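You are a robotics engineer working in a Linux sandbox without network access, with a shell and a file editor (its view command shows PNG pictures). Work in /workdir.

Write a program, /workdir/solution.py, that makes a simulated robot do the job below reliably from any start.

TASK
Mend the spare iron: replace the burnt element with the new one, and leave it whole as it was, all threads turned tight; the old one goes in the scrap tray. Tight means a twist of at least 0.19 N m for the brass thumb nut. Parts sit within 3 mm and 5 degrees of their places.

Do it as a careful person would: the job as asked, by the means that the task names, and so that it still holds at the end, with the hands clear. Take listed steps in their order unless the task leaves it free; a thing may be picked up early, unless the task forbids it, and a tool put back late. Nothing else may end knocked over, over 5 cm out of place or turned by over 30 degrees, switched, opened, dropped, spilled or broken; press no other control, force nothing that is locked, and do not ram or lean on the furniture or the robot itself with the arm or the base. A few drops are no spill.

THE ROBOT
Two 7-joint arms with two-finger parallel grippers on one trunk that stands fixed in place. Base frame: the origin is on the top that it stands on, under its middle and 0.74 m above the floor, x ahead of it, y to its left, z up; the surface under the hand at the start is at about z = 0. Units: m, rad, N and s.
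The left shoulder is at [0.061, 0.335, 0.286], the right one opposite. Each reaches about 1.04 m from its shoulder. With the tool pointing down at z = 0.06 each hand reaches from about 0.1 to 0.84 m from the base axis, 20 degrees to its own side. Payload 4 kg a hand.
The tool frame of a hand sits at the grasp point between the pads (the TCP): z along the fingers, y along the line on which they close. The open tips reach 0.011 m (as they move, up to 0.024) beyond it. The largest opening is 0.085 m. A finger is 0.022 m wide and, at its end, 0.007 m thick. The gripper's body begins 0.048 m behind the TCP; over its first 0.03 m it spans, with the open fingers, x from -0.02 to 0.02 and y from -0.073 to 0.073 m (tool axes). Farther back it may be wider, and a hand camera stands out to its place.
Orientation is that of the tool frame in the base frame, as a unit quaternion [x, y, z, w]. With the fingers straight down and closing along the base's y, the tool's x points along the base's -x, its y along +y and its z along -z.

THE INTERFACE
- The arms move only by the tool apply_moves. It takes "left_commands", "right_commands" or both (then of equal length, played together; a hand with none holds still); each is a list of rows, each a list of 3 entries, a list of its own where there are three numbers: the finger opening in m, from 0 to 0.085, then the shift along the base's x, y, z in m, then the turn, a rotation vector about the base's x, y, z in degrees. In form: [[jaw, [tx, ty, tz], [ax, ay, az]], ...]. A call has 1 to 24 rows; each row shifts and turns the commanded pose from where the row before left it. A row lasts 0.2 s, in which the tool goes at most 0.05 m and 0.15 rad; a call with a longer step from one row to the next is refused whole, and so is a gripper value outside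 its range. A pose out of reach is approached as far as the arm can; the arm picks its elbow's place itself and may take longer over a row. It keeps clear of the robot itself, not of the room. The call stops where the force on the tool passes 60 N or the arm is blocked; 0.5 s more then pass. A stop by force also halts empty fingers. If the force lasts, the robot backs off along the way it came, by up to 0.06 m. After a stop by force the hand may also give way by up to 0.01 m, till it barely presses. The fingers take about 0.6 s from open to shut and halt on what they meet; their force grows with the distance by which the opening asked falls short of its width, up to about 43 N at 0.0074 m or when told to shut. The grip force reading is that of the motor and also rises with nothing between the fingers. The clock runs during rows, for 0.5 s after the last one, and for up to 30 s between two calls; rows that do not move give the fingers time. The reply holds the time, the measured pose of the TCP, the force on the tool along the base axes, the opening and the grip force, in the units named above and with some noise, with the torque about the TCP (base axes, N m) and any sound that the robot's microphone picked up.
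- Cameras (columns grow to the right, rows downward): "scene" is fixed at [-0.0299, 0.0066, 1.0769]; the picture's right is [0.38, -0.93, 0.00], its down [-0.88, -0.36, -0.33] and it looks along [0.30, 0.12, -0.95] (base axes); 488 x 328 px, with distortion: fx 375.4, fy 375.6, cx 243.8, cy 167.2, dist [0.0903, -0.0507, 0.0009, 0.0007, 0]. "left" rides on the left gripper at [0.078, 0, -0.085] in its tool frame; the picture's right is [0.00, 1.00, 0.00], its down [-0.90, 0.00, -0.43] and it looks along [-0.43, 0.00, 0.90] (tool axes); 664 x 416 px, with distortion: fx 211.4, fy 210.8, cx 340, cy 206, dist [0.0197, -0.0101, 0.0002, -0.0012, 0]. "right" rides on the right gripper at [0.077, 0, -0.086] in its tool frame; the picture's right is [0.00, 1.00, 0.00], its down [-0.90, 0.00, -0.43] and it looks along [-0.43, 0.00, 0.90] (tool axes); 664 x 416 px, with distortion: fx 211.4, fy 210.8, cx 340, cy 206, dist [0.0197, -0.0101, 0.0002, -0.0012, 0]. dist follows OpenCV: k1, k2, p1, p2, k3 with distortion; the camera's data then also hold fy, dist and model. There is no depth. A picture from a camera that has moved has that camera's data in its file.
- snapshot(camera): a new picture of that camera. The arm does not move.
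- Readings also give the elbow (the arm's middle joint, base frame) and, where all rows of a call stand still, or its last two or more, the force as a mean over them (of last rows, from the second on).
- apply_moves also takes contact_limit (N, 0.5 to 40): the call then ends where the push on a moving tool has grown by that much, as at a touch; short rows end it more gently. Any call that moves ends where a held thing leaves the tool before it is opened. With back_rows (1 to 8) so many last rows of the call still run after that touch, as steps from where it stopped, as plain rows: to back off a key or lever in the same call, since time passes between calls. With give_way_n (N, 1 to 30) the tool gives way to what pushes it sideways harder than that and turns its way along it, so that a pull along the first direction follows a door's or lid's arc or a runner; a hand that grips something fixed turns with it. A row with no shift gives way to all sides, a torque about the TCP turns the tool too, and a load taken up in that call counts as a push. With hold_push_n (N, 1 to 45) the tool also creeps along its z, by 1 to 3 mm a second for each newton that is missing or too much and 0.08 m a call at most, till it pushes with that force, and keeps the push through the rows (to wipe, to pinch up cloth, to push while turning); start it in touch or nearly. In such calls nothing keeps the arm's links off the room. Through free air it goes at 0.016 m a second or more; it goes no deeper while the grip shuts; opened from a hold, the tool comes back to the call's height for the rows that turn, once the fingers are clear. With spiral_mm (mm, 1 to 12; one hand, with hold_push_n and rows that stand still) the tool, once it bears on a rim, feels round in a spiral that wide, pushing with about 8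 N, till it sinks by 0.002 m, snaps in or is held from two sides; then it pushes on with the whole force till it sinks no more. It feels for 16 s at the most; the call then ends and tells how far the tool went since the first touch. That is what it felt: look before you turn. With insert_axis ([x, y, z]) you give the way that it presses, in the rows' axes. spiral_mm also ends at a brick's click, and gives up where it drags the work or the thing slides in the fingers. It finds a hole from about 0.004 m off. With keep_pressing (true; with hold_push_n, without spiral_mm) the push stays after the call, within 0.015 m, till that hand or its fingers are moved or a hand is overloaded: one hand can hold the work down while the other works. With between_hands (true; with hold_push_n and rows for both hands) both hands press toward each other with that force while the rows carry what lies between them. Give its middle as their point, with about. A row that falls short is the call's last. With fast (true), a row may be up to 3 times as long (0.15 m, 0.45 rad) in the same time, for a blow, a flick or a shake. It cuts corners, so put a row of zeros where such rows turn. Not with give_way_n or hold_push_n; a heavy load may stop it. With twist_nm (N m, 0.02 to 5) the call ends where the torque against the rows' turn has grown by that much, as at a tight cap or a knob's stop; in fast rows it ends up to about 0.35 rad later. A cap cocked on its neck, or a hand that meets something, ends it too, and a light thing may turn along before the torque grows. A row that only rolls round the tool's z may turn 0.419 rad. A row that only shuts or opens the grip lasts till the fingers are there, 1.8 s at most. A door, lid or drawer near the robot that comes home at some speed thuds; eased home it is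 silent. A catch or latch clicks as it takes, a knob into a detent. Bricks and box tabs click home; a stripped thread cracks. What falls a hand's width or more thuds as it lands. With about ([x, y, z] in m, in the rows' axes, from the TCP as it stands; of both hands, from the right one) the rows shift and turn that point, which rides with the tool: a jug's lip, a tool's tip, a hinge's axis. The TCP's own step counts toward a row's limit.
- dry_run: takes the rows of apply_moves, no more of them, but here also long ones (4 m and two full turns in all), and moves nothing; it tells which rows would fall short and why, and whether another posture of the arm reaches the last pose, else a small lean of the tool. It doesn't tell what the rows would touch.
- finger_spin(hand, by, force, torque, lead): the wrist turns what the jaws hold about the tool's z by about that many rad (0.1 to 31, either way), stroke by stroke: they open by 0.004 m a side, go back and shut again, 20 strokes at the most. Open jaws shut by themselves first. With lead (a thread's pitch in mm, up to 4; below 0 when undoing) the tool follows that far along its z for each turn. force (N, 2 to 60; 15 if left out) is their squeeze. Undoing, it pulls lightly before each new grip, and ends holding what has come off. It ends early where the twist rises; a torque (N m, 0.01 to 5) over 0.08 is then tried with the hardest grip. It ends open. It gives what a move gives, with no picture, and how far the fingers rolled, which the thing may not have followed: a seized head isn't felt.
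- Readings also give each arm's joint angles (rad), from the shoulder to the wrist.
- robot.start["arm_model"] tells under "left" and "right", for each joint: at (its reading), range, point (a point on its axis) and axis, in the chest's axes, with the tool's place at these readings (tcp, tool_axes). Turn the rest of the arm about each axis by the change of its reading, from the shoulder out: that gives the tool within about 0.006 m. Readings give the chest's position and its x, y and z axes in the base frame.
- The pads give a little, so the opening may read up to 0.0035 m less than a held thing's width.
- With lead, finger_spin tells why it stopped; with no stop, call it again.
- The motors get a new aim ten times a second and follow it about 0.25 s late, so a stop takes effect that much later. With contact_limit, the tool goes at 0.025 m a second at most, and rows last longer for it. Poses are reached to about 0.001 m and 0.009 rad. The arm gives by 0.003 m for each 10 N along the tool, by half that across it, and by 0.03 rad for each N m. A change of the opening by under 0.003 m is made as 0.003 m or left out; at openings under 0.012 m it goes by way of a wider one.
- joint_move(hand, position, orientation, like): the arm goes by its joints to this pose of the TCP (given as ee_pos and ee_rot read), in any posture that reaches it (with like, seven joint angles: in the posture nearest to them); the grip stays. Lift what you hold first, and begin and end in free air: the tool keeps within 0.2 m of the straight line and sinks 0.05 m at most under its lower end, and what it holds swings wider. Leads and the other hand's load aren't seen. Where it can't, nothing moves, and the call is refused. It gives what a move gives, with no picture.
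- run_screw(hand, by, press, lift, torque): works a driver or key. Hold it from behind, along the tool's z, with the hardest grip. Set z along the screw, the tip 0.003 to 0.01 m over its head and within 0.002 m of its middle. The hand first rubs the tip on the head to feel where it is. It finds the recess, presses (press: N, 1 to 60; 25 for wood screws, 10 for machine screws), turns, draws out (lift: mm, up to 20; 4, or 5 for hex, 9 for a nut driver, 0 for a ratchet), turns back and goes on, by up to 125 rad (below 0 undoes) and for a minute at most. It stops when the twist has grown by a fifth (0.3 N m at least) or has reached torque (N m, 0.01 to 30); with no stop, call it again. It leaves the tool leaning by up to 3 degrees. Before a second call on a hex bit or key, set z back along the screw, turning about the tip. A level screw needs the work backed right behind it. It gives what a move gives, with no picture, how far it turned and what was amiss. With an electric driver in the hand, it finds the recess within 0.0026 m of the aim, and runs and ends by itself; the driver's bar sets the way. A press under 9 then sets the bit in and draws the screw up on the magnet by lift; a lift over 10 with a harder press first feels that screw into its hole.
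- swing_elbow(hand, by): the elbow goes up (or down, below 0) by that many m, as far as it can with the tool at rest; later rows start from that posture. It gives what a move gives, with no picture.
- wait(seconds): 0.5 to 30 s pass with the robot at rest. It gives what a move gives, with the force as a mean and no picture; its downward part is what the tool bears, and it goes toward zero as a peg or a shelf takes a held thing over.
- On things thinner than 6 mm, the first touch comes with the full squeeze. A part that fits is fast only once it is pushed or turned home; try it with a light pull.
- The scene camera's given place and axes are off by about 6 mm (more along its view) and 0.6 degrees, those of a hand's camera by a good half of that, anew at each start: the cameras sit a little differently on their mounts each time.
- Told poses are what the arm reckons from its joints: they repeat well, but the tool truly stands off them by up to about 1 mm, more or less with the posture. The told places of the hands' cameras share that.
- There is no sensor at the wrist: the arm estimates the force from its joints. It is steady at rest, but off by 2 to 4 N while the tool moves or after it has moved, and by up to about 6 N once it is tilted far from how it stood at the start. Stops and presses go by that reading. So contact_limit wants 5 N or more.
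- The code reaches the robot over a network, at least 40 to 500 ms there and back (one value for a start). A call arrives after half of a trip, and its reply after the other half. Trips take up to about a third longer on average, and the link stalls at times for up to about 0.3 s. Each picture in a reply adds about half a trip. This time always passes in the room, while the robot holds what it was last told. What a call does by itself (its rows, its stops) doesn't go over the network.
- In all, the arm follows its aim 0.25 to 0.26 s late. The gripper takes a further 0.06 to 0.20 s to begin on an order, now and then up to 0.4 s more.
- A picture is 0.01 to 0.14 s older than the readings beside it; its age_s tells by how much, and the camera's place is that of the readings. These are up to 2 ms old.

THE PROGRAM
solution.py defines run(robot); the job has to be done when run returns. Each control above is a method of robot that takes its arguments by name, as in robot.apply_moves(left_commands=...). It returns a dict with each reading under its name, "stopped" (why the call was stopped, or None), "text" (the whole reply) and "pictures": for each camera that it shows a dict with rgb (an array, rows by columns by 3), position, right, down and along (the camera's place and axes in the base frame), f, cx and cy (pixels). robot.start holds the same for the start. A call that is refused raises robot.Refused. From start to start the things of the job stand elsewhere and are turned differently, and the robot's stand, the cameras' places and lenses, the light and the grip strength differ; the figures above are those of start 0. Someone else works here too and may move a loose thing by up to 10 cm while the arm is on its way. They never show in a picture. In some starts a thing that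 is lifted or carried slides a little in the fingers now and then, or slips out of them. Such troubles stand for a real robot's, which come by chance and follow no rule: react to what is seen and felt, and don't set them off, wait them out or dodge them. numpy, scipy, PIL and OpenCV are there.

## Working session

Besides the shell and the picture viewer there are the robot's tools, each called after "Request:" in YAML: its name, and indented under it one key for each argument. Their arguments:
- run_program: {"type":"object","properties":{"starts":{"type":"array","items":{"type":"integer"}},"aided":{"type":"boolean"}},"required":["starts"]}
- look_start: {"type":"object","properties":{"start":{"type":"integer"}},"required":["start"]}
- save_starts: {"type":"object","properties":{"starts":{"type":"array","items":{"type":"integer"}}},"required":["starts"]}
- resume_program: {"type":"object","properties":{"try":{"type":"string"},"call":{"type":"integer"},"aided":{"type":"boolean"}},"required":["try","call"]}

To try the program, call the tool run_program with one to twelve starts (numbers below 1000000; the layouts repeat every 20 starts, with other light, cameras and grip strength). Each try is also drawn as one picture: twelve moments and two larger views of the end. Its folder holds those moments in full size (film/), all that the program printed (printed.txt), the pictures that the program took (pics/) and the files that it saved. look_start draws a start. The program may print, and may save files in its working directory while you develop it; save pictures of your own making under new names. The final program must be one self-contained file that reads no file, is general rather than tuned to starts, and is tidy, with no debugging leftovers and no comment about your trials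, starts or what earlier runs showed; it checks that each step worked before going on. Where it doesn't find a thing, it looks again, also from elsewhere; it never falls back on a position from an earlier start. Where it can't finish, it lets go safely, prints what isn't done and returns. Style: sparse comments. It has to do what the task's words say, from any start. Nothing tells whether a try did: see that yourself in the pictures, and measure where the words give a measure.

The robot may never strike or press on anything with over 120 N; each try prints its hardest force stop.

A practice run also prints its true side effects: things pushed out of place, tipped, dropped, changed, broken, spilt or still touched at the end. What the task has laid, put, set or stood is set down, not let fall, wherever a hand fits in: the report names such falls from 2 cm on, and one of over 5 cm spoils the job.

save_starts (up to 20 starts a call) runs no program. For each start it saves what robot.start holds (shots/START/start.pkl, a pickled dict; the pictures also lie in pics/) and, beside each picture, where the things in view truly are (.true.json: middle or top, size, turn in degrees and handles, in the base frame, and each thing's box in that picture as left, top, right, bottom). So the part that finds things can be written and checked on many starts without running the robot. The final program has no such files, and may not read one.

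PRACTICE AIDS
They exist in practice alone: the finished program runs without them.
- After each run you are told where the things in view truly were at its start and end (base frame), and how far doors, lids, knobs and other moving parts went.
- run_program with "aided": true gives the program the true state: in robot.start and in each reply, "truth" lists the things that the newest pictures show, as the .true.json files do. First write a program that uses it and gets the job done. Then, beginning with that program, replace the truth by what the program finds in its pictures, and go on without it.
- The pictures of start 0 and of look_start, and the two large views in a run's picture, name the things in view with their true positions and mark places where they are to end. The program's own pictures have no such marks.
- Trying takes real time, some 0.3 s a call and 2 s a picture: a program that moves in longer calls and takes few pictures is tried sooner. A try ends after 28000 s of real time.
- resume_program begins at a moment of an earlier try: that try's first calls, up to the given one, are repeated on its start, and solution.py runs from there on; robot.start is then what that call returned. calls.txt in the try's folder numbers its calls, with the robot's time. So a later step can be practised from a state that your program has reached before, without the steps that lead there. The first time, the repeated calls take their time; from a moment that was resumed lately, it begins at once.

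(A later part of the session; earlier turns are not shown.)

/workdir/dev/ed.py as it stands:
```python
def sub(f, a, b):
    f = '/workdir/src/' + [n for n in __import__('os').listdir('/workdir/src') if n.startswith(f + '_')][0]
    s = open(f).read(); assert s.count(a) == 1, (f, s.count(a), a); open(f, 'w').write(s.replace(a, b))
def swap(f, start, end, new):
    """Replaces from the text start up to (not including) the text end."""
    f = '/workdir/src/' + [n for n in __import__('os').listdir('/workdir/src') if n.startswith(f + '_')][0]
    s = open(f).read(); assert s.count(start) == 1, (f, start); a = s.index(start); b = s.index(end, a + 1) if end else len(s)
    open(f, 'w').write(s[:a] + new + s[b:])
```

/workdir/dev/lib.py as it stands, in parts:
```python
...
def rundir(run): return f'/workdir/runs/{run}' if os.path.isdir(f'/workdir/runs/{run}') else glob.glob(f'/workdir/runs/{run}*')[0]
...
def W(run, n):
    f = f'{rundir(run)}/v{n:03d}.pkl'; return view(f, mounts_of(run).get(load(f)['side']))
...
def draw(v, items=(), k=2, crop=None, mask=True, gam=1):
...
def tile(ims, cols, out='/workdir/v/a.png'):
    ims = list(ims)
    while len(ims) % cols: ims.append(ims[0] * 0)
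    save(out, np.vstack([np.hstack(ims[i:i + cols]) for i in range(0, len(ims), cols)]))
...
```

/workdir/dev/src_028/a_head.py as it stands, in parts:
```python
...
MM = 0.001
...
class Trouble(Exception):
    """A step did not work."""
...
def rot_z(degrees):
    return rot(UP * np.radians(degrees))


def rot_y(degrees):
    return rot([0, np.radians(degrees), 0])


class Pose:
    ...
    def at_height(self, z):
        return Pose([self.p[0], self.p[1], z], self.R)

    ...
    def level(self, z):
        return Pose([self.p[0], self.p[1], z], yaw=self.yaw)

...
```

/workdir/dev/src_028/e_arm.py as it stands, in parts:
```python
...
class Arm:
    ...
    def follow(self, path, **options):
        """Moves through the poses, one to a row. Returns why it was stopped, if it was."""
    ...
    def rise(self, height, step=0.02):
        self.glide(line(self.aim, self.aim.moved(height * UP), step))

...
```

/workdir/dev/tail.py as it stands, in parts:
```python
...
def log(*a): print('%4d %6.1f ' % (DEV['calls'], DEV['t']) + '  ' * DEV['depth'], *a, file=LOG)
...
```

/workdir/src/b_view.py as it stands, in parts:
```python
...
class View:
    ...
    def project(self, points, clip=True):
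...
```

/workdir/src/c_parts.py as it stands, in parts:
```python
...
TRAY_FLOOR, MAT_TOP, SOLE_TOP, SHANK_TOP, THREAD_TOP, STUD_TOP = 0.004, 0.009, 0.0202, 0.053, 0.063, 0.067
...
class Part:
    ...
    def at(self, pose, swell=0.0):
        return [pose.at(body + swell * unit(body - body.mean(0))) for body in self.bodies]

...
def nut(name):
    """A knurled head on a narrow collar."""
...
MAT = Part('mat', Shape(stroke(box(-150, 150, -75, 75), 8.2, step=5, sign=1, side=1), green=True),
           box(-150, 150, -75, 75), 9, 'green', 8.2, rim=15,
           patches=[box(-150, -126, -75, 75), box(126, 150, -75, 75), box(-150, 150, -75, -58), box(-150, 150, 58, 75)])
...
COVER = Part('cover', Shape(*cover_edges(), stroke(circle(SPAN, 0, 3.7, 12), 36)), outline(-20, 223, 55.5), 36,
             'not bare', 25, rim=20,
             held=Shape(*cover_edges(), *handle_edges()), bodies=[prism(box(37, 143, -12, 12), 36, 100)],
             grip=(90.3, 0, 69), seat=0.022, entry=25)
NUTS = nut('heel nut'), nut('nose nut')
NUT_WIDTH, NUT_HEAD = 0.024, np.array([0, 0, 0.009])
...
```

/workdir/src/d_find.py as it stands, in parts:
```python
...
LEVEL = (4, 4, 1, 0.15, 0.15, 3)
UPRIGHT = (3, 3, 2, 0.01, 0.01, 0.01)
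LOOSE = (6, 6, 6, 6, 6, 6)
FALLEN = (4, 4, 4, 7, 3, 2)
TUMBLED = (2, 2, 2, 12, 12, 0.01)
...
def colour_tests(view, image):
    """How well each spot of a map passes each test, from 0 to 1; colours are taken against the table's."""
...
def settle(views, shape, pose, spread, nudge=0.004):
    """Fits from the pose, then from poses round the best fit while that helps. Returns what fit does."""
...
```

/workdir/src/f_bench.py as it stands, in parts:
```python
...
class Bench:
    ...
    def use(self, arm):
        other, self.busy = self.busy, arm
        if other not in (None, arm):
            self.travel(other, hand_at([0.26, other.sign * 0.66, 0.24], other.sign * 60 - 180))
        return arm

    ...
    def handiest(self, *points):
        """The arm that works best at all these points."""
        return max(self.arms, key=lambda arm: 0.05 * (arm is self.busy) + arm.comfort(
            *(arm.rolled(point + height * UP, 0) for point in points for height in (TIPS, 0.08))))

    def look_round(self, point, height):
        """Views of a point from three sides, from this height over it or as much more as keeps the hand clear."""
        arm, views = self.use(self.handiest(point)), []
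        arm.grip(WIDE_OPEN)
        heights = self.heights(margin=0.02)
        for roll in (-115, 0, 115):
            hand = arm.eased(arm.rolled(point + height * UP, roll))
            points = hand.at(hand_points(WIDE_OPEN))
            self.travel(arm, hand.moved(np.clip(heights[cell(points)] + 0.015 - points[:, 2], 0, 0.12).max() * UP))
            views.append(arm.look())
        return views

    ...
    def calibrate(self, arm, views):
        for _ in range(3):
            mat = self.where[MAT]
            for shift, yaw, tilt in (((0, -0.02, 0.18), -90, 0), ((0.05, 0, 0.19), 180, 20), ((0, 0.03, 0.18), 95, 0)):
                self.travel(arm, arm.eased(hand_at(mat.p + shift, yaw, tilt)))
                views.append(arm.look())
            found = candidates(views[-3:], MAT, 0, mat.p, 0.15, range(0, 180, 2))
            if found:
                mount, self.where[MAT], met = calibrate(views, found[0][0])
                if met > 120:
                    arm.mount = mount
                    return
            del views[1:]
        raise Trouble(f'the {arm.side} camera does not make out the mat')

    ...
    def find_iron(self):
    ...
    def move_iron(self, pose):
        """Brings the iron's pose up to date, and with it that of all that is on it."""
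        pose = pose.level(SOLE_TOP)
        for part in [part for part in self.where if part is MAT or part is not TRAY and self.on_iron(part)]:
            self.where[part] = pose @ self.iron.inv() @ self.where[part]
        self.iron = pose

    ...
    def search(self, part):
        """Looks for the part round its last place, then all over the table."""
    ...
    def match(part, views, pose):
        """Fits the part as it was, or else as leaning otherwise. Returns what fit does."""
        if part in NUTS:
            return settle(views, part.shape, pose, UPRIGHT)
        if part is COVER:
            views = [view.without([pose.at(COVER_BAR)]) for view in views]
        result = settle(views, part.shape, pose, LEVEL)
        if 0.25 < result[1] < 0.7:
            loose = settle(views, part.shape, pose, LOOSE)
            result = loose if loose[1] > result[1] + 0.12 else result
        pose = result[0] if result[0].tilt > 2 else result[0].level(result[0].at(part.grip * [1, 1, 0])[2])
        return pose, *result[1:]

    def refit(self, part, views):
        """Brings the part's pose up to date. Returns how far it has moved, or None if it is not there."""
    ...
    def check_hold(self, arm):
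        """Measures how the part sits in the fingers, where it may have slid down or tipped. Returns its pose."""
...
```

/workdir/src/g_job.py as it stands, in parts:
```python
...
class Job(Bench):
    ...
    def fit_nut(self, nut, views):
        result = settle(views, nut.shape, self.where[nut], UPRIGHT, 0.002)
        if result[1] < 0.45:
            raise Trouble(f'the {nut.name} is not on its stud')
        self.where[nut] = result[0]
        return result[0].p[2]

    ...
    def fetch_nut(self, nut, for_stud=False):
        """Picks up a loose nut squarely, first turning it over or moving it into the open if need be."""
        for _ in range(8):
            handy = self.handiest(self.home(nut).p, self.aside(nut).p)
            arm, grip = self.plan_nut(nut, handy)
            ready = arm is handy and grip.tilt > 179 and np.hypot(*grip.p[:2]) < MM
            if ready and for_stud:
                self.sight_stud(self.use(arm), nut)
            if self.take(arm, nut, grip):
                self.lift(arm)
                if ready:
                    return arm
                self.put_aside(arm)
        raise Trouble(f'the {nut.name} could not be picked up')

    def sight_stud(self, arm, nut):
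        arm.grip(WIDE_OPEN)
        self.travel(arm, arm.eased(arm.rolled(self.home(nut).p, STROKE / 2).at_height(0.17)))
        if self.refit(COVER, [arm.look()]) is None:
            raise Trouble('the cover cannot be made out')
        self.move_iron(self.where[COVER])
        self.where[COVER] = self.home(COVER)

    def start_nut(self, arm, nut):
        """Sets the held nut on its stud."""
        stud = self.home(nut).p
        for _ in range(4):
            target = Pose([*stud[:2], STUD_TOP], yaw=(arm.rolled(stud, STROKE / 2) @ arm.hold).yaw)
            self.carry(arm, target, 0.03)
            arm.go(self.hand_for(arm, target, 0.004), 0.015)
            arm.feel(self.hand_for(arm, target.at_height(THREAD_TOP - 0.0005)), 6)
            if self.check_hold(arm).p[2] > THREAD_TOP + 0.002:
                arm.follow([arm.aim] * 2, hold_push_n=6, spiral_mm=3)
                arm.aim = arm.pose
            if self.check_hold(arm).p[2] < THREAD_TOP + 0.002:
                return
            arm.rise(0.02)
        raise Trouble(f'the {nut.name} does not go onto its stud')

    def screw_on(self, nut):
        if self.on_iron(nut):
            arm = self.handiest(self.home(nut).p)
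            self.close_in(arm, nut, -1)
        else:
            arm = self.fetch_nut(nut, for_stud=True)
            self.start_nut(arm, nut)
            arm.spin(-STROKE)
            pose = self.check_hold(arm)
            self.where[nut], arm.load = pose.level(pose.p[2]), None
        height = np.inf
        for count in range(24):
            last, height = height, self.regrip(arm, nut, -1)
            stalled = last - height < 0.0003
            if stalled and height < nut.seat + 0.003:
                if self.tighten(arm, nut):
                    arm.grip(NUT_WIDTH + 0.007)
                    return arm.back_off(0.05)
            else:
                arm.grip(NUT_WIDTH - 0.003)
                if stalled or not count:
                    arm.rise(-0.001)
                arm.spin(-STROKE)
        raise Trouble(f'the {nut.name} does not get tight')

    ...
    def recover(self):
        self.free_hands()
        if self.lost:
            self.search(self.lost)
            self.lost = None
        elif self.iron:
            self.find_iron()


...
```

View /workdir/v/a.png

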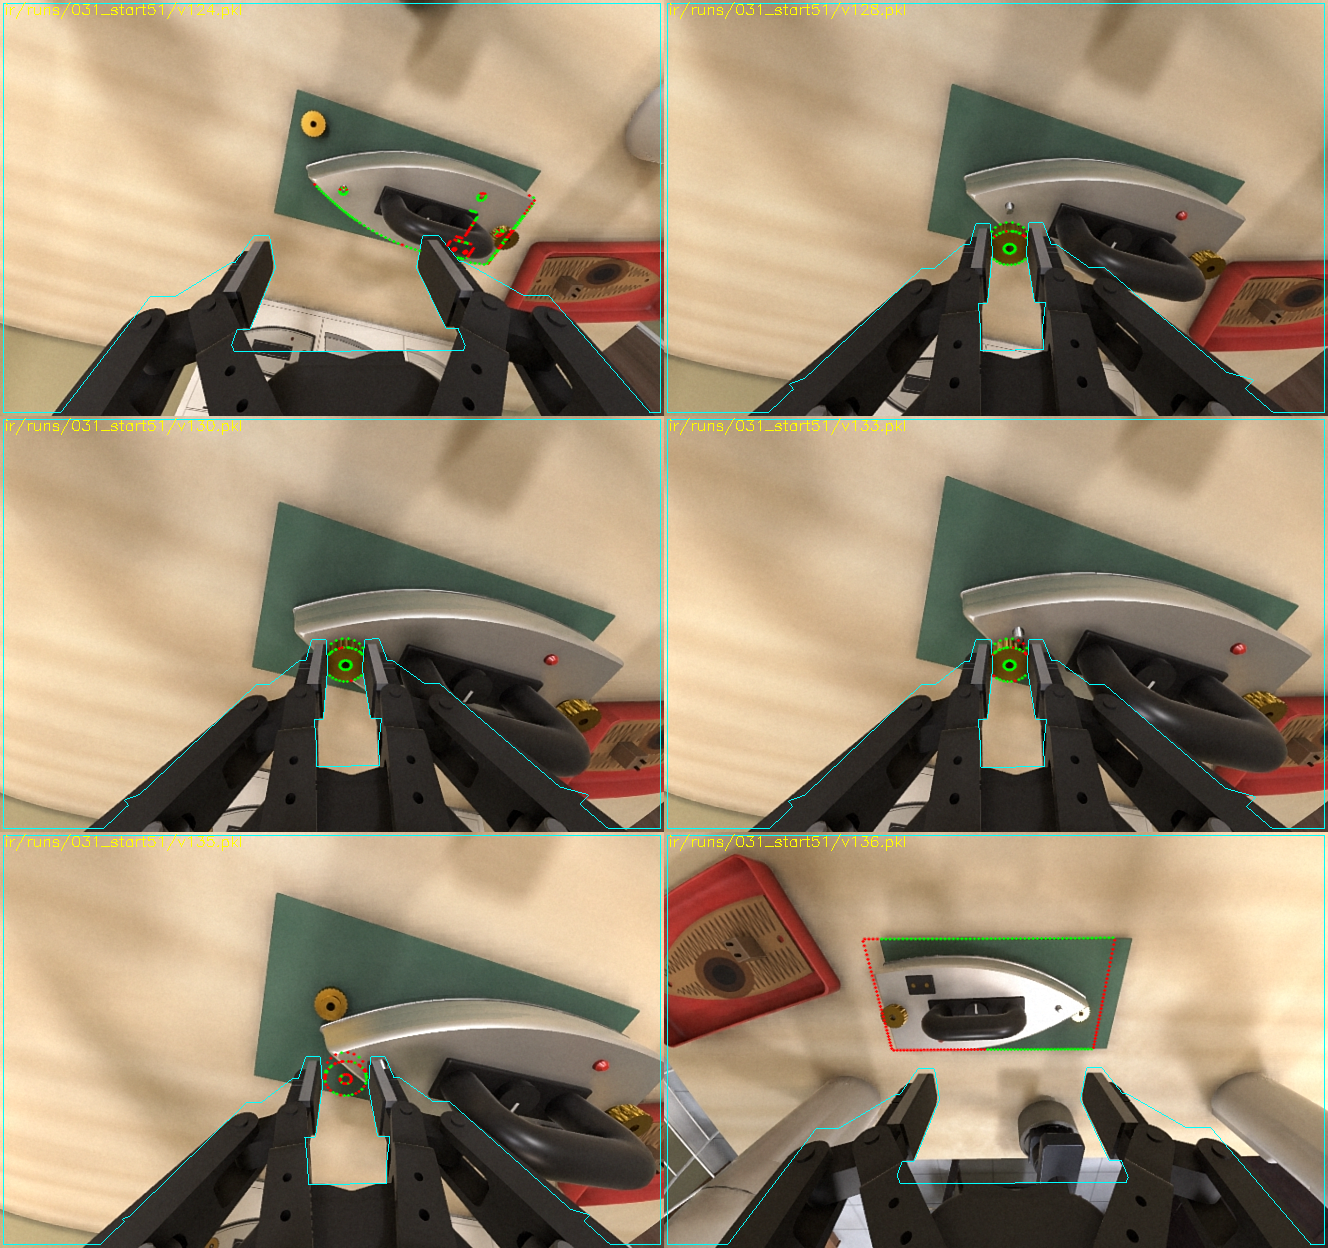

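```bash
cd /workdir && cat > dev/s1.py <<'E'
"""statistics of start_nut in dev runs"""
import re,glob,sys,numpy as np
num=r'(-?[\d.]+)'
rows=[]
for f in sorted(f for g in sys.argv[1].split(',') for f in glob.glob(f'/workdir/runs/{g}*/log.txt')):
    L=open(f).read().split('\n'); run=f.split('/')[-2]
    for i,l in enumerate(L):
        if ' start_nut ' not in l: continue
        # back: last cover fit, grip look
        j=i
        while ' lift ' not in L[j]: j-=1
        g=re.search(rf'look \d+ \w+ \({num} {num} {num}',[x for x in L[j-4:j] if ' look ' in x][-1]); nz=re.search(rf'nut \({num} {num} {num}',[x for x in L[j-3:j] if 'settle' in x][-1])
        cov=[x for x in L[:j] if 'settle' in x and '] cover (' in x][-1]; c=re.search(r'd \[(.*?)\] \[(.*?)\] met (\S+) vis (\S+)',cov)
        seq=[];k=i+1;hz=None
        while k<len(L) and ' spin ' not in L[k] and 'TROUBLE' not in L[k]:
            if m:=re.search(rf'look \d+ \w+ \({num} {num} {num}',L[k]): hz=float(m[3])
            if m:=re.search(rf'settle.*nut \({num} {num} {num}',L[k]): seq.append('%.1f/%.1f'%(float(m[3]),hz-float(g[3])+9))
            if m:=re.search(r'first touch: \[(.*?)\]',L[k]): seq.append('SP(%s)'%' '.join('%.1f'%(float(x)*1e3) for x in m[1].split(',')))
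            k+=1
        print(run,'z0',nz[3],'cov d',' '.join(c[1].split()[:2]),c[2].split()[2],c[3],c[4],'|',' '.join(seq[1:]))
E
python dev/s1.py 02,031 | awk '{print}' | cut -c1-190 | tail -120
```

```text
023_start11 z0 9.0 cov d -1.3 -0.6 -0.29 0.77 0.72 | 66.9/67.3 SP(-0.2 -1.9 -4.4) 63.1/62.8
023_start11 z0 9.0 cov d 1.3 -1.3 0.64 0.80 0.49 | 64.2/62.4 64.3/62.4
023_start7 z0 9.0 cov d 0.4 0.9 -0.06 0.86 0.73 | 64.2/62.5 64.1/62.5
023_start7 z0 9.0 cov d -0.2 -1.4 -0.05 0.74 0.45 | 63.0/62.9 63.0/62.9
024_start0 z0 9.5 cov d -1. -1.9 -0.04 0.87 0.72 | 67.7/67.2 SP(-2.3 -1.0 -4.4) 63.4/62.6
024_start0 z0 9.2 cov d 0.2 -1.7 0.69 0.61 0.64 | 67.2/65.9 SP(-2.9 -0.4 -4.4) 62.2/61.6
024_start10 z0 9.8 cov d -0.5 -0.1 0.06 0.78 0.74 | 69.0/71.8 SP(1.7 -0.1 -4.2) 64.3/67.5
024_start10 z0 10.2 cov d 0.8 -0. -0.04 0.81 0.36 | 63.4/62.8 63.6/62.8
024_start12 z0 9.8 cov d 0.6 0.1 -0.34 0.79 0.72 | 63.9/62.9 64.0/62.9
024_start15 z0 9.8 cov d -0.8 -0.1 -0. 0.81 0.74 | 63.7/63.1 63.6/63.1
024_start15 z0 9.7 cov d -0.7 0.6 -0.22 0.79 0.37 | 63.4/62.3 63.5/62.3
024_start2 z0 9.4 cov d -0.5 -1. -0.05 0.79 0.74 | 63.1/63.2 63.2/63.2
024_start2 z0 9.3 cov d -0.2 -1.2 -0.17 0.70 0.45 | 63.2/62.9 63.3/62.9
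024_start9 z0 9.2 cov d -0.2 0.5 -0.07 0.80 0.74 | 63.5/63.9 63.6/63.9
024_start9 z0 9.2 cov d 0.5 0.6 -0.16 0.71 0.45 | 62.1/62.9 62.4/62.9
025_start1 z0 11.1 cov d -0.7 -0.2 0.05 0.90 0.62 | 64.7/62.9 64.5/62.9
025_start1 z0 10.7 cov d 0.5 0.6 -0.09 0.73 0.39 | 68.7/66.4 SP(1.1 2.0 -4.5) 64.6/61.9
025_start12 z0 9.1 cov d 0.8 -0. -0.27 0.79 0.57 | 63.5/62.5 63.5/62.5
025_start12 z0 9.9 cov d -0.8 -0. 0.64 0.71 0.30 | 68.2/66.9 SP(-2.4 -0.1 -4.4) 63.8/62.5
025_start13 z0 9.2 cov d -0.4 -0.2 -0.09 0.88 0.62 | 63.0/64.3 63.0/64.3
025_start13 z0 9.4 cov d -0.6 0.5 -0.12 0.83 0.37 | 63.2/62.1 63.4/62.1
025_start14 z0 9.7 cov d -0.9 0.3 0.03 0.92 0.62 | 67.7/66.5 SP(1.2 -0.6 -4.3) 63.5/62.4
025_start14 z0 10.1 cov d 0.8 -0.1 -0.08 0.74 0.34 | 63.9/63.2 63.8/63.2
025_start16 z0 10.1 cov d -0.3 -0.2 -0.06 0.85 0.62 | 63.1/62.9 63.2/62.9
025_start16 z0 10.4 cov d -1.1 -1.8 0.6 0.80 0.36 | 63.4/63.2 63.1/63.2
025_start17 z0 9.6 cov d -0.8 0.2 -0.06 0.97 0.59 | 63.3/66.4 62.8/66.4
025_start17 z0 1.5 cov d -0.5 -0.2 0.21 0.79 0.32 | 63.9/73.2 63.7/73.2
025_start18 z0 9.4 cov d 0.7 0.1 0.02 0.91 0.57 | 67.6/67.5 SP(0.0 -0.2 -3.7) 63.1/62.1
025_start18 z0 9.9 cov d 0.4 -0.4 0.3 0.71 0.30 | 63.6/62.9 63.5/62.9
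025_start3 z0 10.1 cov d -0.6 -1.5 -0.12 0.94 0.59 | 67.5/66.2 SP(-0.3 -0.5 -3.6) 64.2/62.5
025_start3 z0 10.1 cov d 0.4 -0.9 0.59 0.72 0.30 | 68.5/67.4 SP(-2.1 -0.8 -4.3) 64.1/63.0
025_start4 z0 10.3 cov d 0.9 -0.4 -0.15 0.92 0.58 | 64.0/64.5 63.9/64.5
025_start4 z0 10.3 cov d -0.1 -0.5 0.76 0.74 0.30 | 63.6/62.8 63.1/62.8
025_start5 z0 9.8 cov d 0.4 0.4 -0.03 0.93 0.57 | 63.4/62.7 63.4/62.7
025_start5 z0 9.9 cov d -0.6 -0.1 0.09 0.70 0.30 | 63.2/62.9 62.9/62.9
025_start6 z0 10.5 cov d -0.1 -0.1 -0.02 0.97 0.58 | 68.0/66.6 SP(-1.3 -1.7 -4.4) 63.5/62.0
025_start6 z0 1.8 cov d 0.1 -0.5 0.37 0.74 0.31 | 68.9/75.8 SP(-2.4 -1.2 -4.4) 64.3/71.3
026_start10 z0 9.7 cov d -0.7 0.1 -0.05 0.94 0.59 | 68.6/72.0 SP(-0.7 -0.9 -4.2) 64.0/67.9
026_start10 z0 1.3 cov d 0.1 0.3 0.37 0.75 0.31 | 68.1/75.7 SP(-2.7 -0.3 -4.3) 63.6/71.4
026_start11 z0 10.8 cov d 0.4 -0.1 -0.05 0.81 0.57 | 63.6/63.1 63.4/63.1
026_start11 z0 9.8 cov d 0.4 -1.4 0.52 0.69 0.30 | 68.0/67.4 SP(-1.0 -0.6 -4.2) 63.9/63.0
026_start13 z0 9.5 cov d -0.6 -0. -0.07 0.87 0.62 | 63.2/65.2 63.1/65.2
026_start13 z0 9.4 cov d -0.3 1. -0.24 0.85 0.37 | 63.3/62.7 63.3/62.7
026_start2 z0 9.7 cov d -0.8 0.2 0.14 0.88 0.61 | 63.3/62.4 63.2/62.4
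026_start2 z0 1.5 cov d -1.3 -1.3 -0.16 0.81 0.34 | 68.1/76.2 SP(2.0 2.5 -4.5) 64.0/72.0
026_start5 z0 9.7 cov d -0.7 -0.2 -0.02 0.87 0.62 | 63.8/62.6 63.9/62.6
026_start5 z0 10.1 cov d 0.2 -0.5 0. 0.82 0.35 | 67.6/67.0 SP(1.4 1.5 -4.3) 63.4/62.8
026_start7 z0 10.5 cov d 0.1 0.8 0.02 0.90 0.57 | 64.2/62.7 64.1/62.7
026_start7 z0 1.9 cov d 0.3 -1. 0.88 0.78 0.30 | 68.9/76.8 SP(-3.1 0.3 -4.3) 64.3/72.3
026_start9 z0 9.4 cov d -0.5 0.4 -0.1 0.86 0.62 | 63.2/62.6 63.2/62.6
026_start9 z0 9.6 cov d -0.7 -0.5 0.05 0.73 0.35 | 63.6/63.0 63.5/63.0
027_start20 z0 9.4 cov d -1.9 0.1 0.15 0.86 0.59 | 63.7/63.3 63.7/63.3
027_start20 z0 9.8 cov d -0.9 -0.6 0.48 0.78 0.30 | 67.9/67.5 SP(-1.9 -1.0 -4.3) 63.5/62.8
027_start21 z0 9.9 cov d 0.1 -0.4 -0.22 0.92 0.61 | 63.5/63.1 63.3/63.1
027_start21 z0 10.0 cov d -2.9 -1. 0.2 0.81 0.33 | 68.5/67.3 SP(1.3 -2.8 -4.2) 63.4/63.0
027_start24 z0 10.0 cov d -0.2 -0. 0.01 0.89 0.58 | 63.8/62.8 63.8/62.8
027_start24 z0 10.2 cov d 0.1 -0.3 0.58 0.77 0.30 | 68.1/66.7 SP(-2.9 0.4 -4.4) 63.8/62.4
027_start26 z0 8.5 cov d 0. -0.1 -0.08 0.87 0.59 | 63.4/63.0 63.4/63.0
027_start26 z0 3.0 cov d -0.3 -0.9 0.51 0.81 0.31 | 94.5/101.4 90.6/101.4 88.4/101.4 98.6/101.4 71.8/76.5 SP(-2.9 -0.2 -4.4) 64.9/72.2
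027_start28 z0 10.1 cov d 0.3 1.5 -0.03 0.86 0.61 | 63.6/62.9 63.6/62.9
027_start28 z0 10.6 cov d -0.6 1.6 -0.57 0.70 0.36 | 64.1/62.7 64.0/62.7
027_start32 z0 9.8 cov d -1.1 0.1 -0.25 0.87 0.60 | 63.9/63.4 63.9/63.4
027_start32 z0 9.7 cov d 0.1 -0.5 0.78 0.76 0.30 | 67.8/66.9 SP(-2.8 -0.1 -4.4) 63.6/62.5
027_start34 z0 10.5 cov d -0.9 -0.4 0.02 0.94 0.62 | 64.1/62.6 64.1/62.6
027_start34 z0 10.7 cov d -0. -0.8 0.23 0.76 0.36 | 64.0/61.4 63.9/61.4
027_start36 z0 9.2 cov d -0.7 -0.2 0.02 0.80 0.62 | 63.7/62.3 63.6/62.3
027_start36 z0 9.8 cov d -0.1 0.6 -0.25 0.85 0.37 | 67.5/67.2 SP(0.2 2.6 -4.4) 62.8/62.7
027_start38 z0 9.3 cov d 1.4 -0.5 -0.21 0.91 0.56 | 63.7/62.8 63.7/62.8
027_start38 z0 10.1 cov d -1.5 0. 0.53 0.74 0.30 | 
027_start38 z0 9.9 cov d 0.5 -0.6 0.01 0.74 0.31 | 63.8/62.8 63.7/62.8
027_start39 z0 10.4 cov d 0.4 -0.8 0.03 0.95 0.59 | 64.6/62.7 64.8/62.7
027_start39 z0 10.9 cov d 0.1 -4. 1.42 0.76 0.33 | 68.9/67.1 SP(-2.7 -0.1 -4.4) 64.5/62.4
029_start102 z0 9.8 cov d -0.9 0.4 -0.01 0.84 0.61 | 63.8/62.9 63.8/62.9
029_start102 z0 3.3 cov d 1.2 0.7 -0.31 0.75 0.40 | 70.7/76.6 SP(1.3 3.7 -4.6) 65.2/72.4 96.2/103.3 68.9/76.6 SP(1.2 2.6 -4.5) 64.0/72.1
029_start103 z0 9.1 cov d -0.7 1.4 -0.01 0.90 0.58 | 63.1/62.9 63.2/62.9
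029_start103 z0 9.5 cov d 1.4 -0.4 0.15 0.77 0.30 | 67.7/66.2 SP(-2.1 1.2 -4.4) 63.1/62.0
029_start105 z0 9.3 cov d -0.4 0.4 -0.04 0.90 0.58 | 63.2/62.3 63.3/62.3
029_start105 z0 10.4 cov d -0.4 -0.5 0.44 0.83 0.30 | 68.0/66.8 SP(-3.2 -0.6 -4.3) 63.2/62.3
029_start108 z0 9.4 cov d 0.2 1.6 -0.14 0.85 0.61 | 63.4/62.8 63.5/62.8
029_start108 z0 10.1 cov d -0.4 0.6 -0.19 0.72 0.39 | 63.8/62.4 63.4/62.4
029_start110 z0 9.7 cov d -0.2 0.6 -0.14 0.94 0.59 | 67.9/66.8 SP(-1.8 -1.0 -4.4) 63.6/62.3
029_start110 z0 3.7 cov d 0.6 -1.9 0.68 0.76 0.32 | 71.1/76.4 SP(-4.5 0.3 -4.4) 65.0/71.7
031_start40 z0 9.2 cov d -1.7 0.5 0.01 0.90 0.59 | 63.3/62.7 63.2/62.7
031_start40 z0 9.4 cov d 1.1 -0.5 0.17 0.74 0.30 | 62.7/62.8 62.6/62.8
031_start41 z0 10.4 cov d -2.3 0.1 -0.02 0.85 0.61 | 63.8/62.5 63.7/62.5
031_start41 z0 10.3 cov d -2.6 -1.2 -0.08 0.90 0.33 | 67.9/67.1 SP(2.3 -1.6 -4.5) 63.5/62.5
031_start42 z0 10.2 cov d -0.1 0.7 -0.01 0.87 0.61 | 67.6/67.0 SP(-1.1 -0.5 -4.3) 63.1/62.4
031_start42 z0 10.2 cov d -0. -0.3 -0.02 0.72 0.37 | 63.8/62.4 63.8/62.4
031_start43 z0 10.5 cov d 0.9 0.1 -0.01 0.88 0.57 | 68.2/67.2 SP(-2.8 -0.7 -4.3) 63.9/62.6
031_start43 z0 10.4 cov d 0.3 -2. 0.74 0.78 0.30 | 68.6/67.3 SP(-2.9 0.5 -4.4) 64.3/62.8
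031_start44 z0 9.5 cov d 0.8 -1.2 0.07 0.91 0.57 | 67.6/66.0 SP(-2.3 -0.6 -4.4) 63.5/61.6
031_start44 z0 9.7 cov d 0.8 -1.1 0.55 0.71 0.30 | 67.9/66.8 SP(-2.2 1.6 -4.4) 63.9/62.5
031_start46 z0 9.3 cov d -0.7 0.2 -0.07 0.95 0.59 | 63.3/62.6 63.2/62.6
031_start46 z0 0.7 cov d -0.4 -1.4 0.64 0.79 0.32 | 63.6/72.3 63.5/72.3
031_start47 z0 9.9 cov d -1.7 0.3 -0.03 0.88 0.59 | 63.3/63.0 63.4/63.0
031_start47 z0 9.8 cov d 0.8 -0.2 0.13 0.83 0.30 | 63.7/62.7 63.6/62.7
031_start48 z0 9.9 cov d 1.1 0.1 0.06 0.87 0.61 | 63.8/62.6 63.6/62.6
031_start48 z0 10.0 cov d -0.8 -0.8 -0.51 0.82 0.37 | 68.1/67.6 SP(1.9 0.3 -4.4) 63.8/63.0
031_start49 z0 10.1 cov d 0.3 -0.1 0.05 0.86 0.62 | 64.2/63.1 64.2/63.1
031_start49 z0 9.9 cov d -0.4 0.5 -0.33 0.82 0.37 | 63.9/63.1 63.8/63.1
031_start50 z0 9.6 cov d -0.5 0. -0.01 0.87 0.62 | 63.9/63.0 63.9/63.0
031_start50 z0 10.1 cov d -0.4 0.2 -0.1 0.85 0.43 | 63.8/63.0 63.0/63.0
031_start51 z0 11.2 cov d -0. 0.8 -0.04 0.92 0.57 | 65.2/62.5 SP(-0.1 -0.3 -0.2) 64.5/62.2
031_start51 z0 10.5 cov d -0. -1. 0.85 0.73 0.30 | 69.6/67.2 SP(-3.3 -1.1 -4.4) 65.6/62.9 97.3/94.7 70.0/67.3 SP(9.7 -2.1 -10.3) 59.6/57.0
```

```bash
cd /workdir && grep -h "spiral_mm" runs/0[23]*/log.txt | sed 's/.*first touch: \[[^]]*\]//' | cut -c1-200 | sed 's/row [0-9]*/row/; s/right\|left/X/g' | sort | uniq -c; cat dev/ed.py
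cat > /tmp/a.py <<'E'
exec(open('/workdir/dev/lib.py').read())
import re
cv2.setNumThreads(1)
num=r'(-?[\d.]+)'; R=[]
for f in sorted(glob.glob('/workdir/runs/02[5-9]*/log.txt')+glob.glob('/workdir/runs/031*/log.txt')):
    L=open(f).read().split('\n'); run=f.split('/')[-2]
    for i,l in enumerate(L):
        if ' start_nut ' not in l: continue
        j=i
        while ' lift ' not in L[j]: j-=1
        k=j
        while ' take ' not in L[k]: k-=1
        row=[]
        for x in L[k:j]:
            if m:=re.search(rf'settle \[v(\d+)\] \w+ nut \({num} {num} {num} y{num} t{num}.*met {num}',x):
                v=W(run,int(m[1])); p=Pose(np.array([m[2],m[3],m[4]],float)*MM,yaw=float(m[5])); z=0.009 if p.p[2]>0.006 else 0
                r=settle([v],NUTS[0].shape,p.at_height(z),(3,3,0.4,.01,.01,.01)); row+=[float(m[4])-z*1e3,float(m[7]),(r[0].p[2]-z)*1e3,r[1]]
        R.append((row[:4]+row[-4:],run))
A=np.array([r[0] for r in R]); print(np.percentile(A,[0,10,50,90,100],axis=0).round(2))
for r,run in R:
    if min(r[3],r[7])<0.8 or r[4]>2: print(run,np.round(r,2))
E
python /tmp/a.py
```

```text
     41  | stopped in row (X hand): it sank and bears again, or is held from two sides; the commanded pose is now the measured one
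def sub(f, a, b):
    f = '/workdir/src/' + [n for n in __import__('os').listdir('/workdir/src') if n.startswith(f + '_')][0]
    s = open(f).read(); assert s.count(a) == 1, (f, s.count(a), a); open(f, 'w').write(s.replace(a, b))
def swap(f, start, end, new):
    """Replaces from the text start up to (not including) the text end."""
    f = '/workdir/src/' + [n for n in __import__('os').listdir('/workdir/src') if n.startswith(f + '_')][0]
    s = open(f).read(); assert s.count(start) == 1, (f, start); a = s.index(start); b = s.index(end, a + 1) if end else len(s)
    open(f, 'w').write(s[:a] + new + s[b:])
[[-0.5   0.85 -0.03  0.83 -0.5   0.77 -0.02  0.68]
 [ 0.38  0.91  0.01  0.9   0.38  0.85  0.04  0.84]
 [ 0.9   0.94  0.05  0.94  0.9   0.91  0.13  0.9 ]
 [ 1.6   0.99  0.09  0.99  1.72  0.96  0.18  0.94]
 [ 3.1   1.    0.13  1.    3.7   0.98  0.23  0.98]]
025_start1 [1.6  0.98 0.1  0.98 2.1  0.96 0.23 0.96]
027_start26 [ 0.4   0.91  0.02  0.9  -0.5   0.84 -0.02  0.79]
027_start26 [2.7  0.85 0.01 0.83 3.   0.77 0.07 0.69]
029_start102 [3.1  0.88 0.11 0.91 3.3  0.84 0.16 0.9 ]
029_start110 [2.2  0.94 0.03 0.95 3.7  0.84 0.18 0.68]
031_start51 [1.7  0.93 0.1  0.92 2.2  0.92 0.18 0.82]
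```

```bash
cd /workdir && python - <<'E'
import sys; sys.path.insert(0,'dev')
from ed import *
sub('d',"UPRIGHT = (3, 3, 2, 0.01, 0.01, 0.01)\n","UPRIGHT = (3, 3, 2, 0.01, 0.01, 0.01)\nRESTING = (3, 3, 0.5, 0.01, 0.01, 0.01)\n")
sub('f',"return settle(views, part.shape, pose, UPRIGHT)","return settle(views, part.shape, pose, RESTING)")
sub('f','''    def look_round(self, point, height):''','''    def look_round(self, point, height, arm=None):''')
sub('f',"arm, views = self.use(self.handiest(point)), []","arm, views = self.use(arm or self.handiest(point)), []")
sub('f','''                mat = self.where[MAT]
                self.move_iron(result[0])
                if self.refit(MAT, [view]) is None:
                    self.where[MAT] = mat
                return
''','''                stayed = self.match(MAT, [view], self.where[MAT])
                self.move_iron(result[0])
                followed = self.match(MAT, [view], self.where[MAT])
                self.where[MAT] = max(stayed, followed, key=lambda result: result[1])[0].level(0)
                return
''')
sub('g',"self.sight_stud(self.use(arm), nut)","self.sight_cover(arm)")
swap('g',"    def sight_stud(self, arm, nut):","        self.move_iron(self.where[COVER])",'''    def sight_cover(self, arm):
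        if self.refit(COVER, self.look_round(self.iron.at(COVER.middle), 0.15, arm)) is None:
            raise Trouble('the cover cannot be made out')
''')
swap('g',"            if self.check_hold(arm).p[2] > THREAD_TOP + 0.002:","        raise Trouble(f'the {nut.name} does not go onto its stud')",'''            pose = self.check_hold(arm)
            caught = pose.p[2] > THREAD_TOP + 0.0015
            if caught:
                caught = 'sank' not in (arm.follow([arm.aim] * 2, hold_push_n=6, spiral_mm=3) or '')
                arm.aim = arm.pose
                pose = self.check_hold(arm)
            if not caught and np.hypot(*(pose.p - stud)[:2]) < 0.007 and pose.p[2] > THREAD_TOP - 0.003:
                return
            arm.rise(0.02)
''')
sub('g','''        if result[1] < 0.45:
            raise''','''        if result[1] < 0.45:
            self.lost = nut
            raise''')
sub('g','''        if self.lost:
            self.search(self.lost)
            self.lost = None
        elif self.iron:
            self.find_iron()
''','''        if self.iron and self.lost in (None, *NUTS):
            self.find_iron()
        if self.lost:
            self.search(self.lost)
            self.lost = None
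''')
E
grep -n "inspect\|look_round\|TROUBLE\|spot_nut" runs/031_start45/log.txt | cut -c1-150 | head -60
cat > /tmp/a.py <<'E'
exec(open('/workdir/dev/lib.py').read())
import re
r='031_start45'
ins=[m for l in open(rundir(r)+'/log.txt') if (m:=re.search(r'inspect (\w+ nut) \[(.*?)\] \[(.*?)\]',l))]
ns=[int(x[1:]) for x in ins[0][2].split()]; print(ns)
pose=Pose([.3551,.0467,.0212],rot_z(-173)@rot_y(90)); ims=[]
for n in ns:
    v=W(r,n); u=v.project(pose.at(NUT_HEAD)[None])[0].astype(int); c=(u[0]-40,u[1]-40,u[0]+40,u[1]+40)
    ims.append(draw(v,[],k=5,crop=c)); 
for n in ns:
    v=W(r,n); u=v.project(pose.at(NUT_HEAD)[None])[0].astype(int); c=(u[0]-40,u[1]-40,u[0]+40,u[1]+40)
    ims.append(draw(v,[(NUTS[0].shape,pose)],k=5,crop=c))
for n in ns:
    v=W(r,n); u=v.project(pose.at(NUT_HEAD)[None])[0].astype(int); c=(u[0]-40,u[1]-40,u[0]+40,u[1]+40)
    v.rgb=np.dstack([colour_tests(v,v.rgb.astype(np.float32))['brass']*255]*3).astype(np.uint8)
    ims.append(draw(v,[],k=5,crop=c))
tile(ims,3)
E
python /tmp/a.py
```

```text
87:  83  185.7  TROUBLE the heel nut slipped
91:  85  188.3    look_round [0.2842 0.0944 0.    ] 0.2000
96:  94  210.4      look_round [0.3466 0.0451 0.005 ] 0.0800
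105: 105  234.9      inspect heel nut [v24 v25 v26] [0.3466 0.0451 0.005 ] -> False
106: 105  234.9      look_round [0.3496 0.2506 0.005 ] 0.0800
114: 115  259.3      inspect heel nut [v27 v28 v29] [0.3496 0.2506 0.005 ] -> False
115: 115  259.3      look_round [0.3196 0.0481 0.057 ] 0.0800
123: 125  283.7      inspect heel nut [v30 v31 v32] [0.3196 0.0481 0.057 ] -> False
124: 125  283.7    spot_nut heel nut [v21 v22 v23] -> False
126: 127  288.8      look_round [0.3466 0.0451 0.005 ] 0.0800
134: 136  308.3      inspect heel nut [v34 v35 v36] [0.3466 0.0451 0.005 ] -> False
135: 136  308.3      look_round [0.1786 0.2251 0.005 ] 0.0800
146: 148  339.4      inspect heel nut [v37 v38 v39] [0.1786 0.2251 0.005 ] -> False
147: 148  339.4      look_round [ 0.1756 -0.0329  0.005 ] 0.0800
155: 157  365.8      inspect heel nut [v40 v41 v42] [ 0.1756 -0.0329  0.005 ] -> False
156: 157  365.8    spot_nut heel nut [v33] -> False
159: 160  375.8      look_round [0.3451 0.0436 0.005 ] 0.0800
169: 171  396.2      inspect heel nut [v44 v45 v46] [0.3451 0.0436 0.005 ] -> False
170: 171  396.2      look_round [ 0.2476 -0.0059  0.057 ] 0.0800
178: 181  420.0      inspect heel nut [v47 v48 v49] [ 0.2476 -0.0059  0.057 ] -> False
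179: 181  420.0      look_round [ 0.2131 -0.0284  0.005 ] 0.0800
187: 191  443.7      inspect heel nut [v50 v51 v52] [ 0.2131 -0.0284  0.005 ] -> False
188: 191  443.7    spot_nut heel nut [v43] -> False
190: 194  452.9      look_round [0.3451 0.0481 0.005 ] 0.0800
200: 205  472.9      inspect heel nut [v54 v55 v56] [0.3451 0.0481 0.005 ] -> False
201: 205  472.9      look_round [0.2476 0.0106 0.057 ] 0.0800
209: 215  496.2      inspect heel nut [v57 v58 v59] [0.2476 0.0106 0.057 ] -> False
210: 215  496.2      look_round [ 0.2101 -0.2264  0.005 ] 0.0800
220: 228  532.4      inspect heel nut [v60 v61 v62] [ 0.2101 -0.2264  0.005 ] -> False
221: 228  532.4    spot_nut heel nut [v53] -> False
223: 230  539.8      look_round [0.3451 0.0421 0.005 ] 0.0800
231: 239  559.8      inspect heel nut [v64 v65 v66] [0.3451 0.0421 0.005 ] -> False
232: 239  559.8      look_round [0.2656 0.4606 0.005 ] 0.0800
240: 248  582.1      inspect heel nut [v67 v68 v69] [0.2656 0.4606 0.005 ] -> False
241: 248  582.1      look_round [0.2641 0.2041 0.005 ] 0.0800
250: 260  613.1      inspect heel nut [v70 v71 v72] [0.2641 0.2041 0.005 ] -> False
251: 260  613.1    spot_nut heel nut [v63] -> False
253: 263  622.9      look_round [0.3466 0.0466 0.005 ] 0.0800
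261: 272  640.2      inspect heel nut [v74 v75 v76] [0.3466 0.0466 0.005 ] -> False
262: 272  640.2      look_round [ 0.2566 -0.1979  0.005 ] 0.0800
272: 286  678.8      inspect heel nut [v77 v78 v79] [ 0.2566 -0.1979  0.005 ] -> False
273: 286  678.8      look_round [ 0.2566 -0.4559  0.005 ] 0.0800
281: 297  706.9      inspect heel nut [v80 v81 v82] [ 0.2566 -0.4559  0.005 ] -> False
282: 297  706.9    spot_nut heel nut [v73] -> False
284: 300  717.5      look_round [0.1516 0.4711 0.005 ] 0.0800
290: 306  738.5    look_round [0.2842 0.0944 0.    ] 0.2000
296: 314  756.3      look_round [0.3481 0.0466 0.005 ] 0.0800
306: 326  782.6      inspect heel nut [v87 v88 v89] [0.3481 0.0466 0.005 ] -> False
307: 326  782.6      look_round [0.4066 0.2146 0.005 ] 0.0800
315: 338  818.0      inspect heel nut [v90 v91 v92] [0.4066 0.2146 0.005 ] -> False
316: 338  818.0      look_round [ 0.3946 -0.0449  0.005 ] 0.0800
325: 349  846.7      inspect heel nut [v93 v94 v95] [ 0.3946 -0.0449  0.005 ] -> False
326: 349  846.7    spot_nut heel nut [v84 v85 v86] -> False
328: 351  852.1      look_round [0.3466 0.0451 0.005 ] 0.0800
336: 360  871.6      inspect heel nut [v97 v98 v99] [0.3466 0.0451 0.005 ] -> False
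337: 360  871.6      look_round [0.1756 0.2281 0.005 ] 0.0800
348: 373  906.4      inspect heel nut [v100 v101 v102] [0.1756 0.2281 0.005 ] -> False
349: 373  906.4      look_round [ 0.1741 -0.0314  0.005 ] 0.0800
359: 385  942.6      inspect heel nut [v103 v104 v105] [ 0.1741 -0.0314  0.005 ] -> False
360: 385  942.6    spot_nut heel nut [v96] -> False
[24, 25, 26]
```

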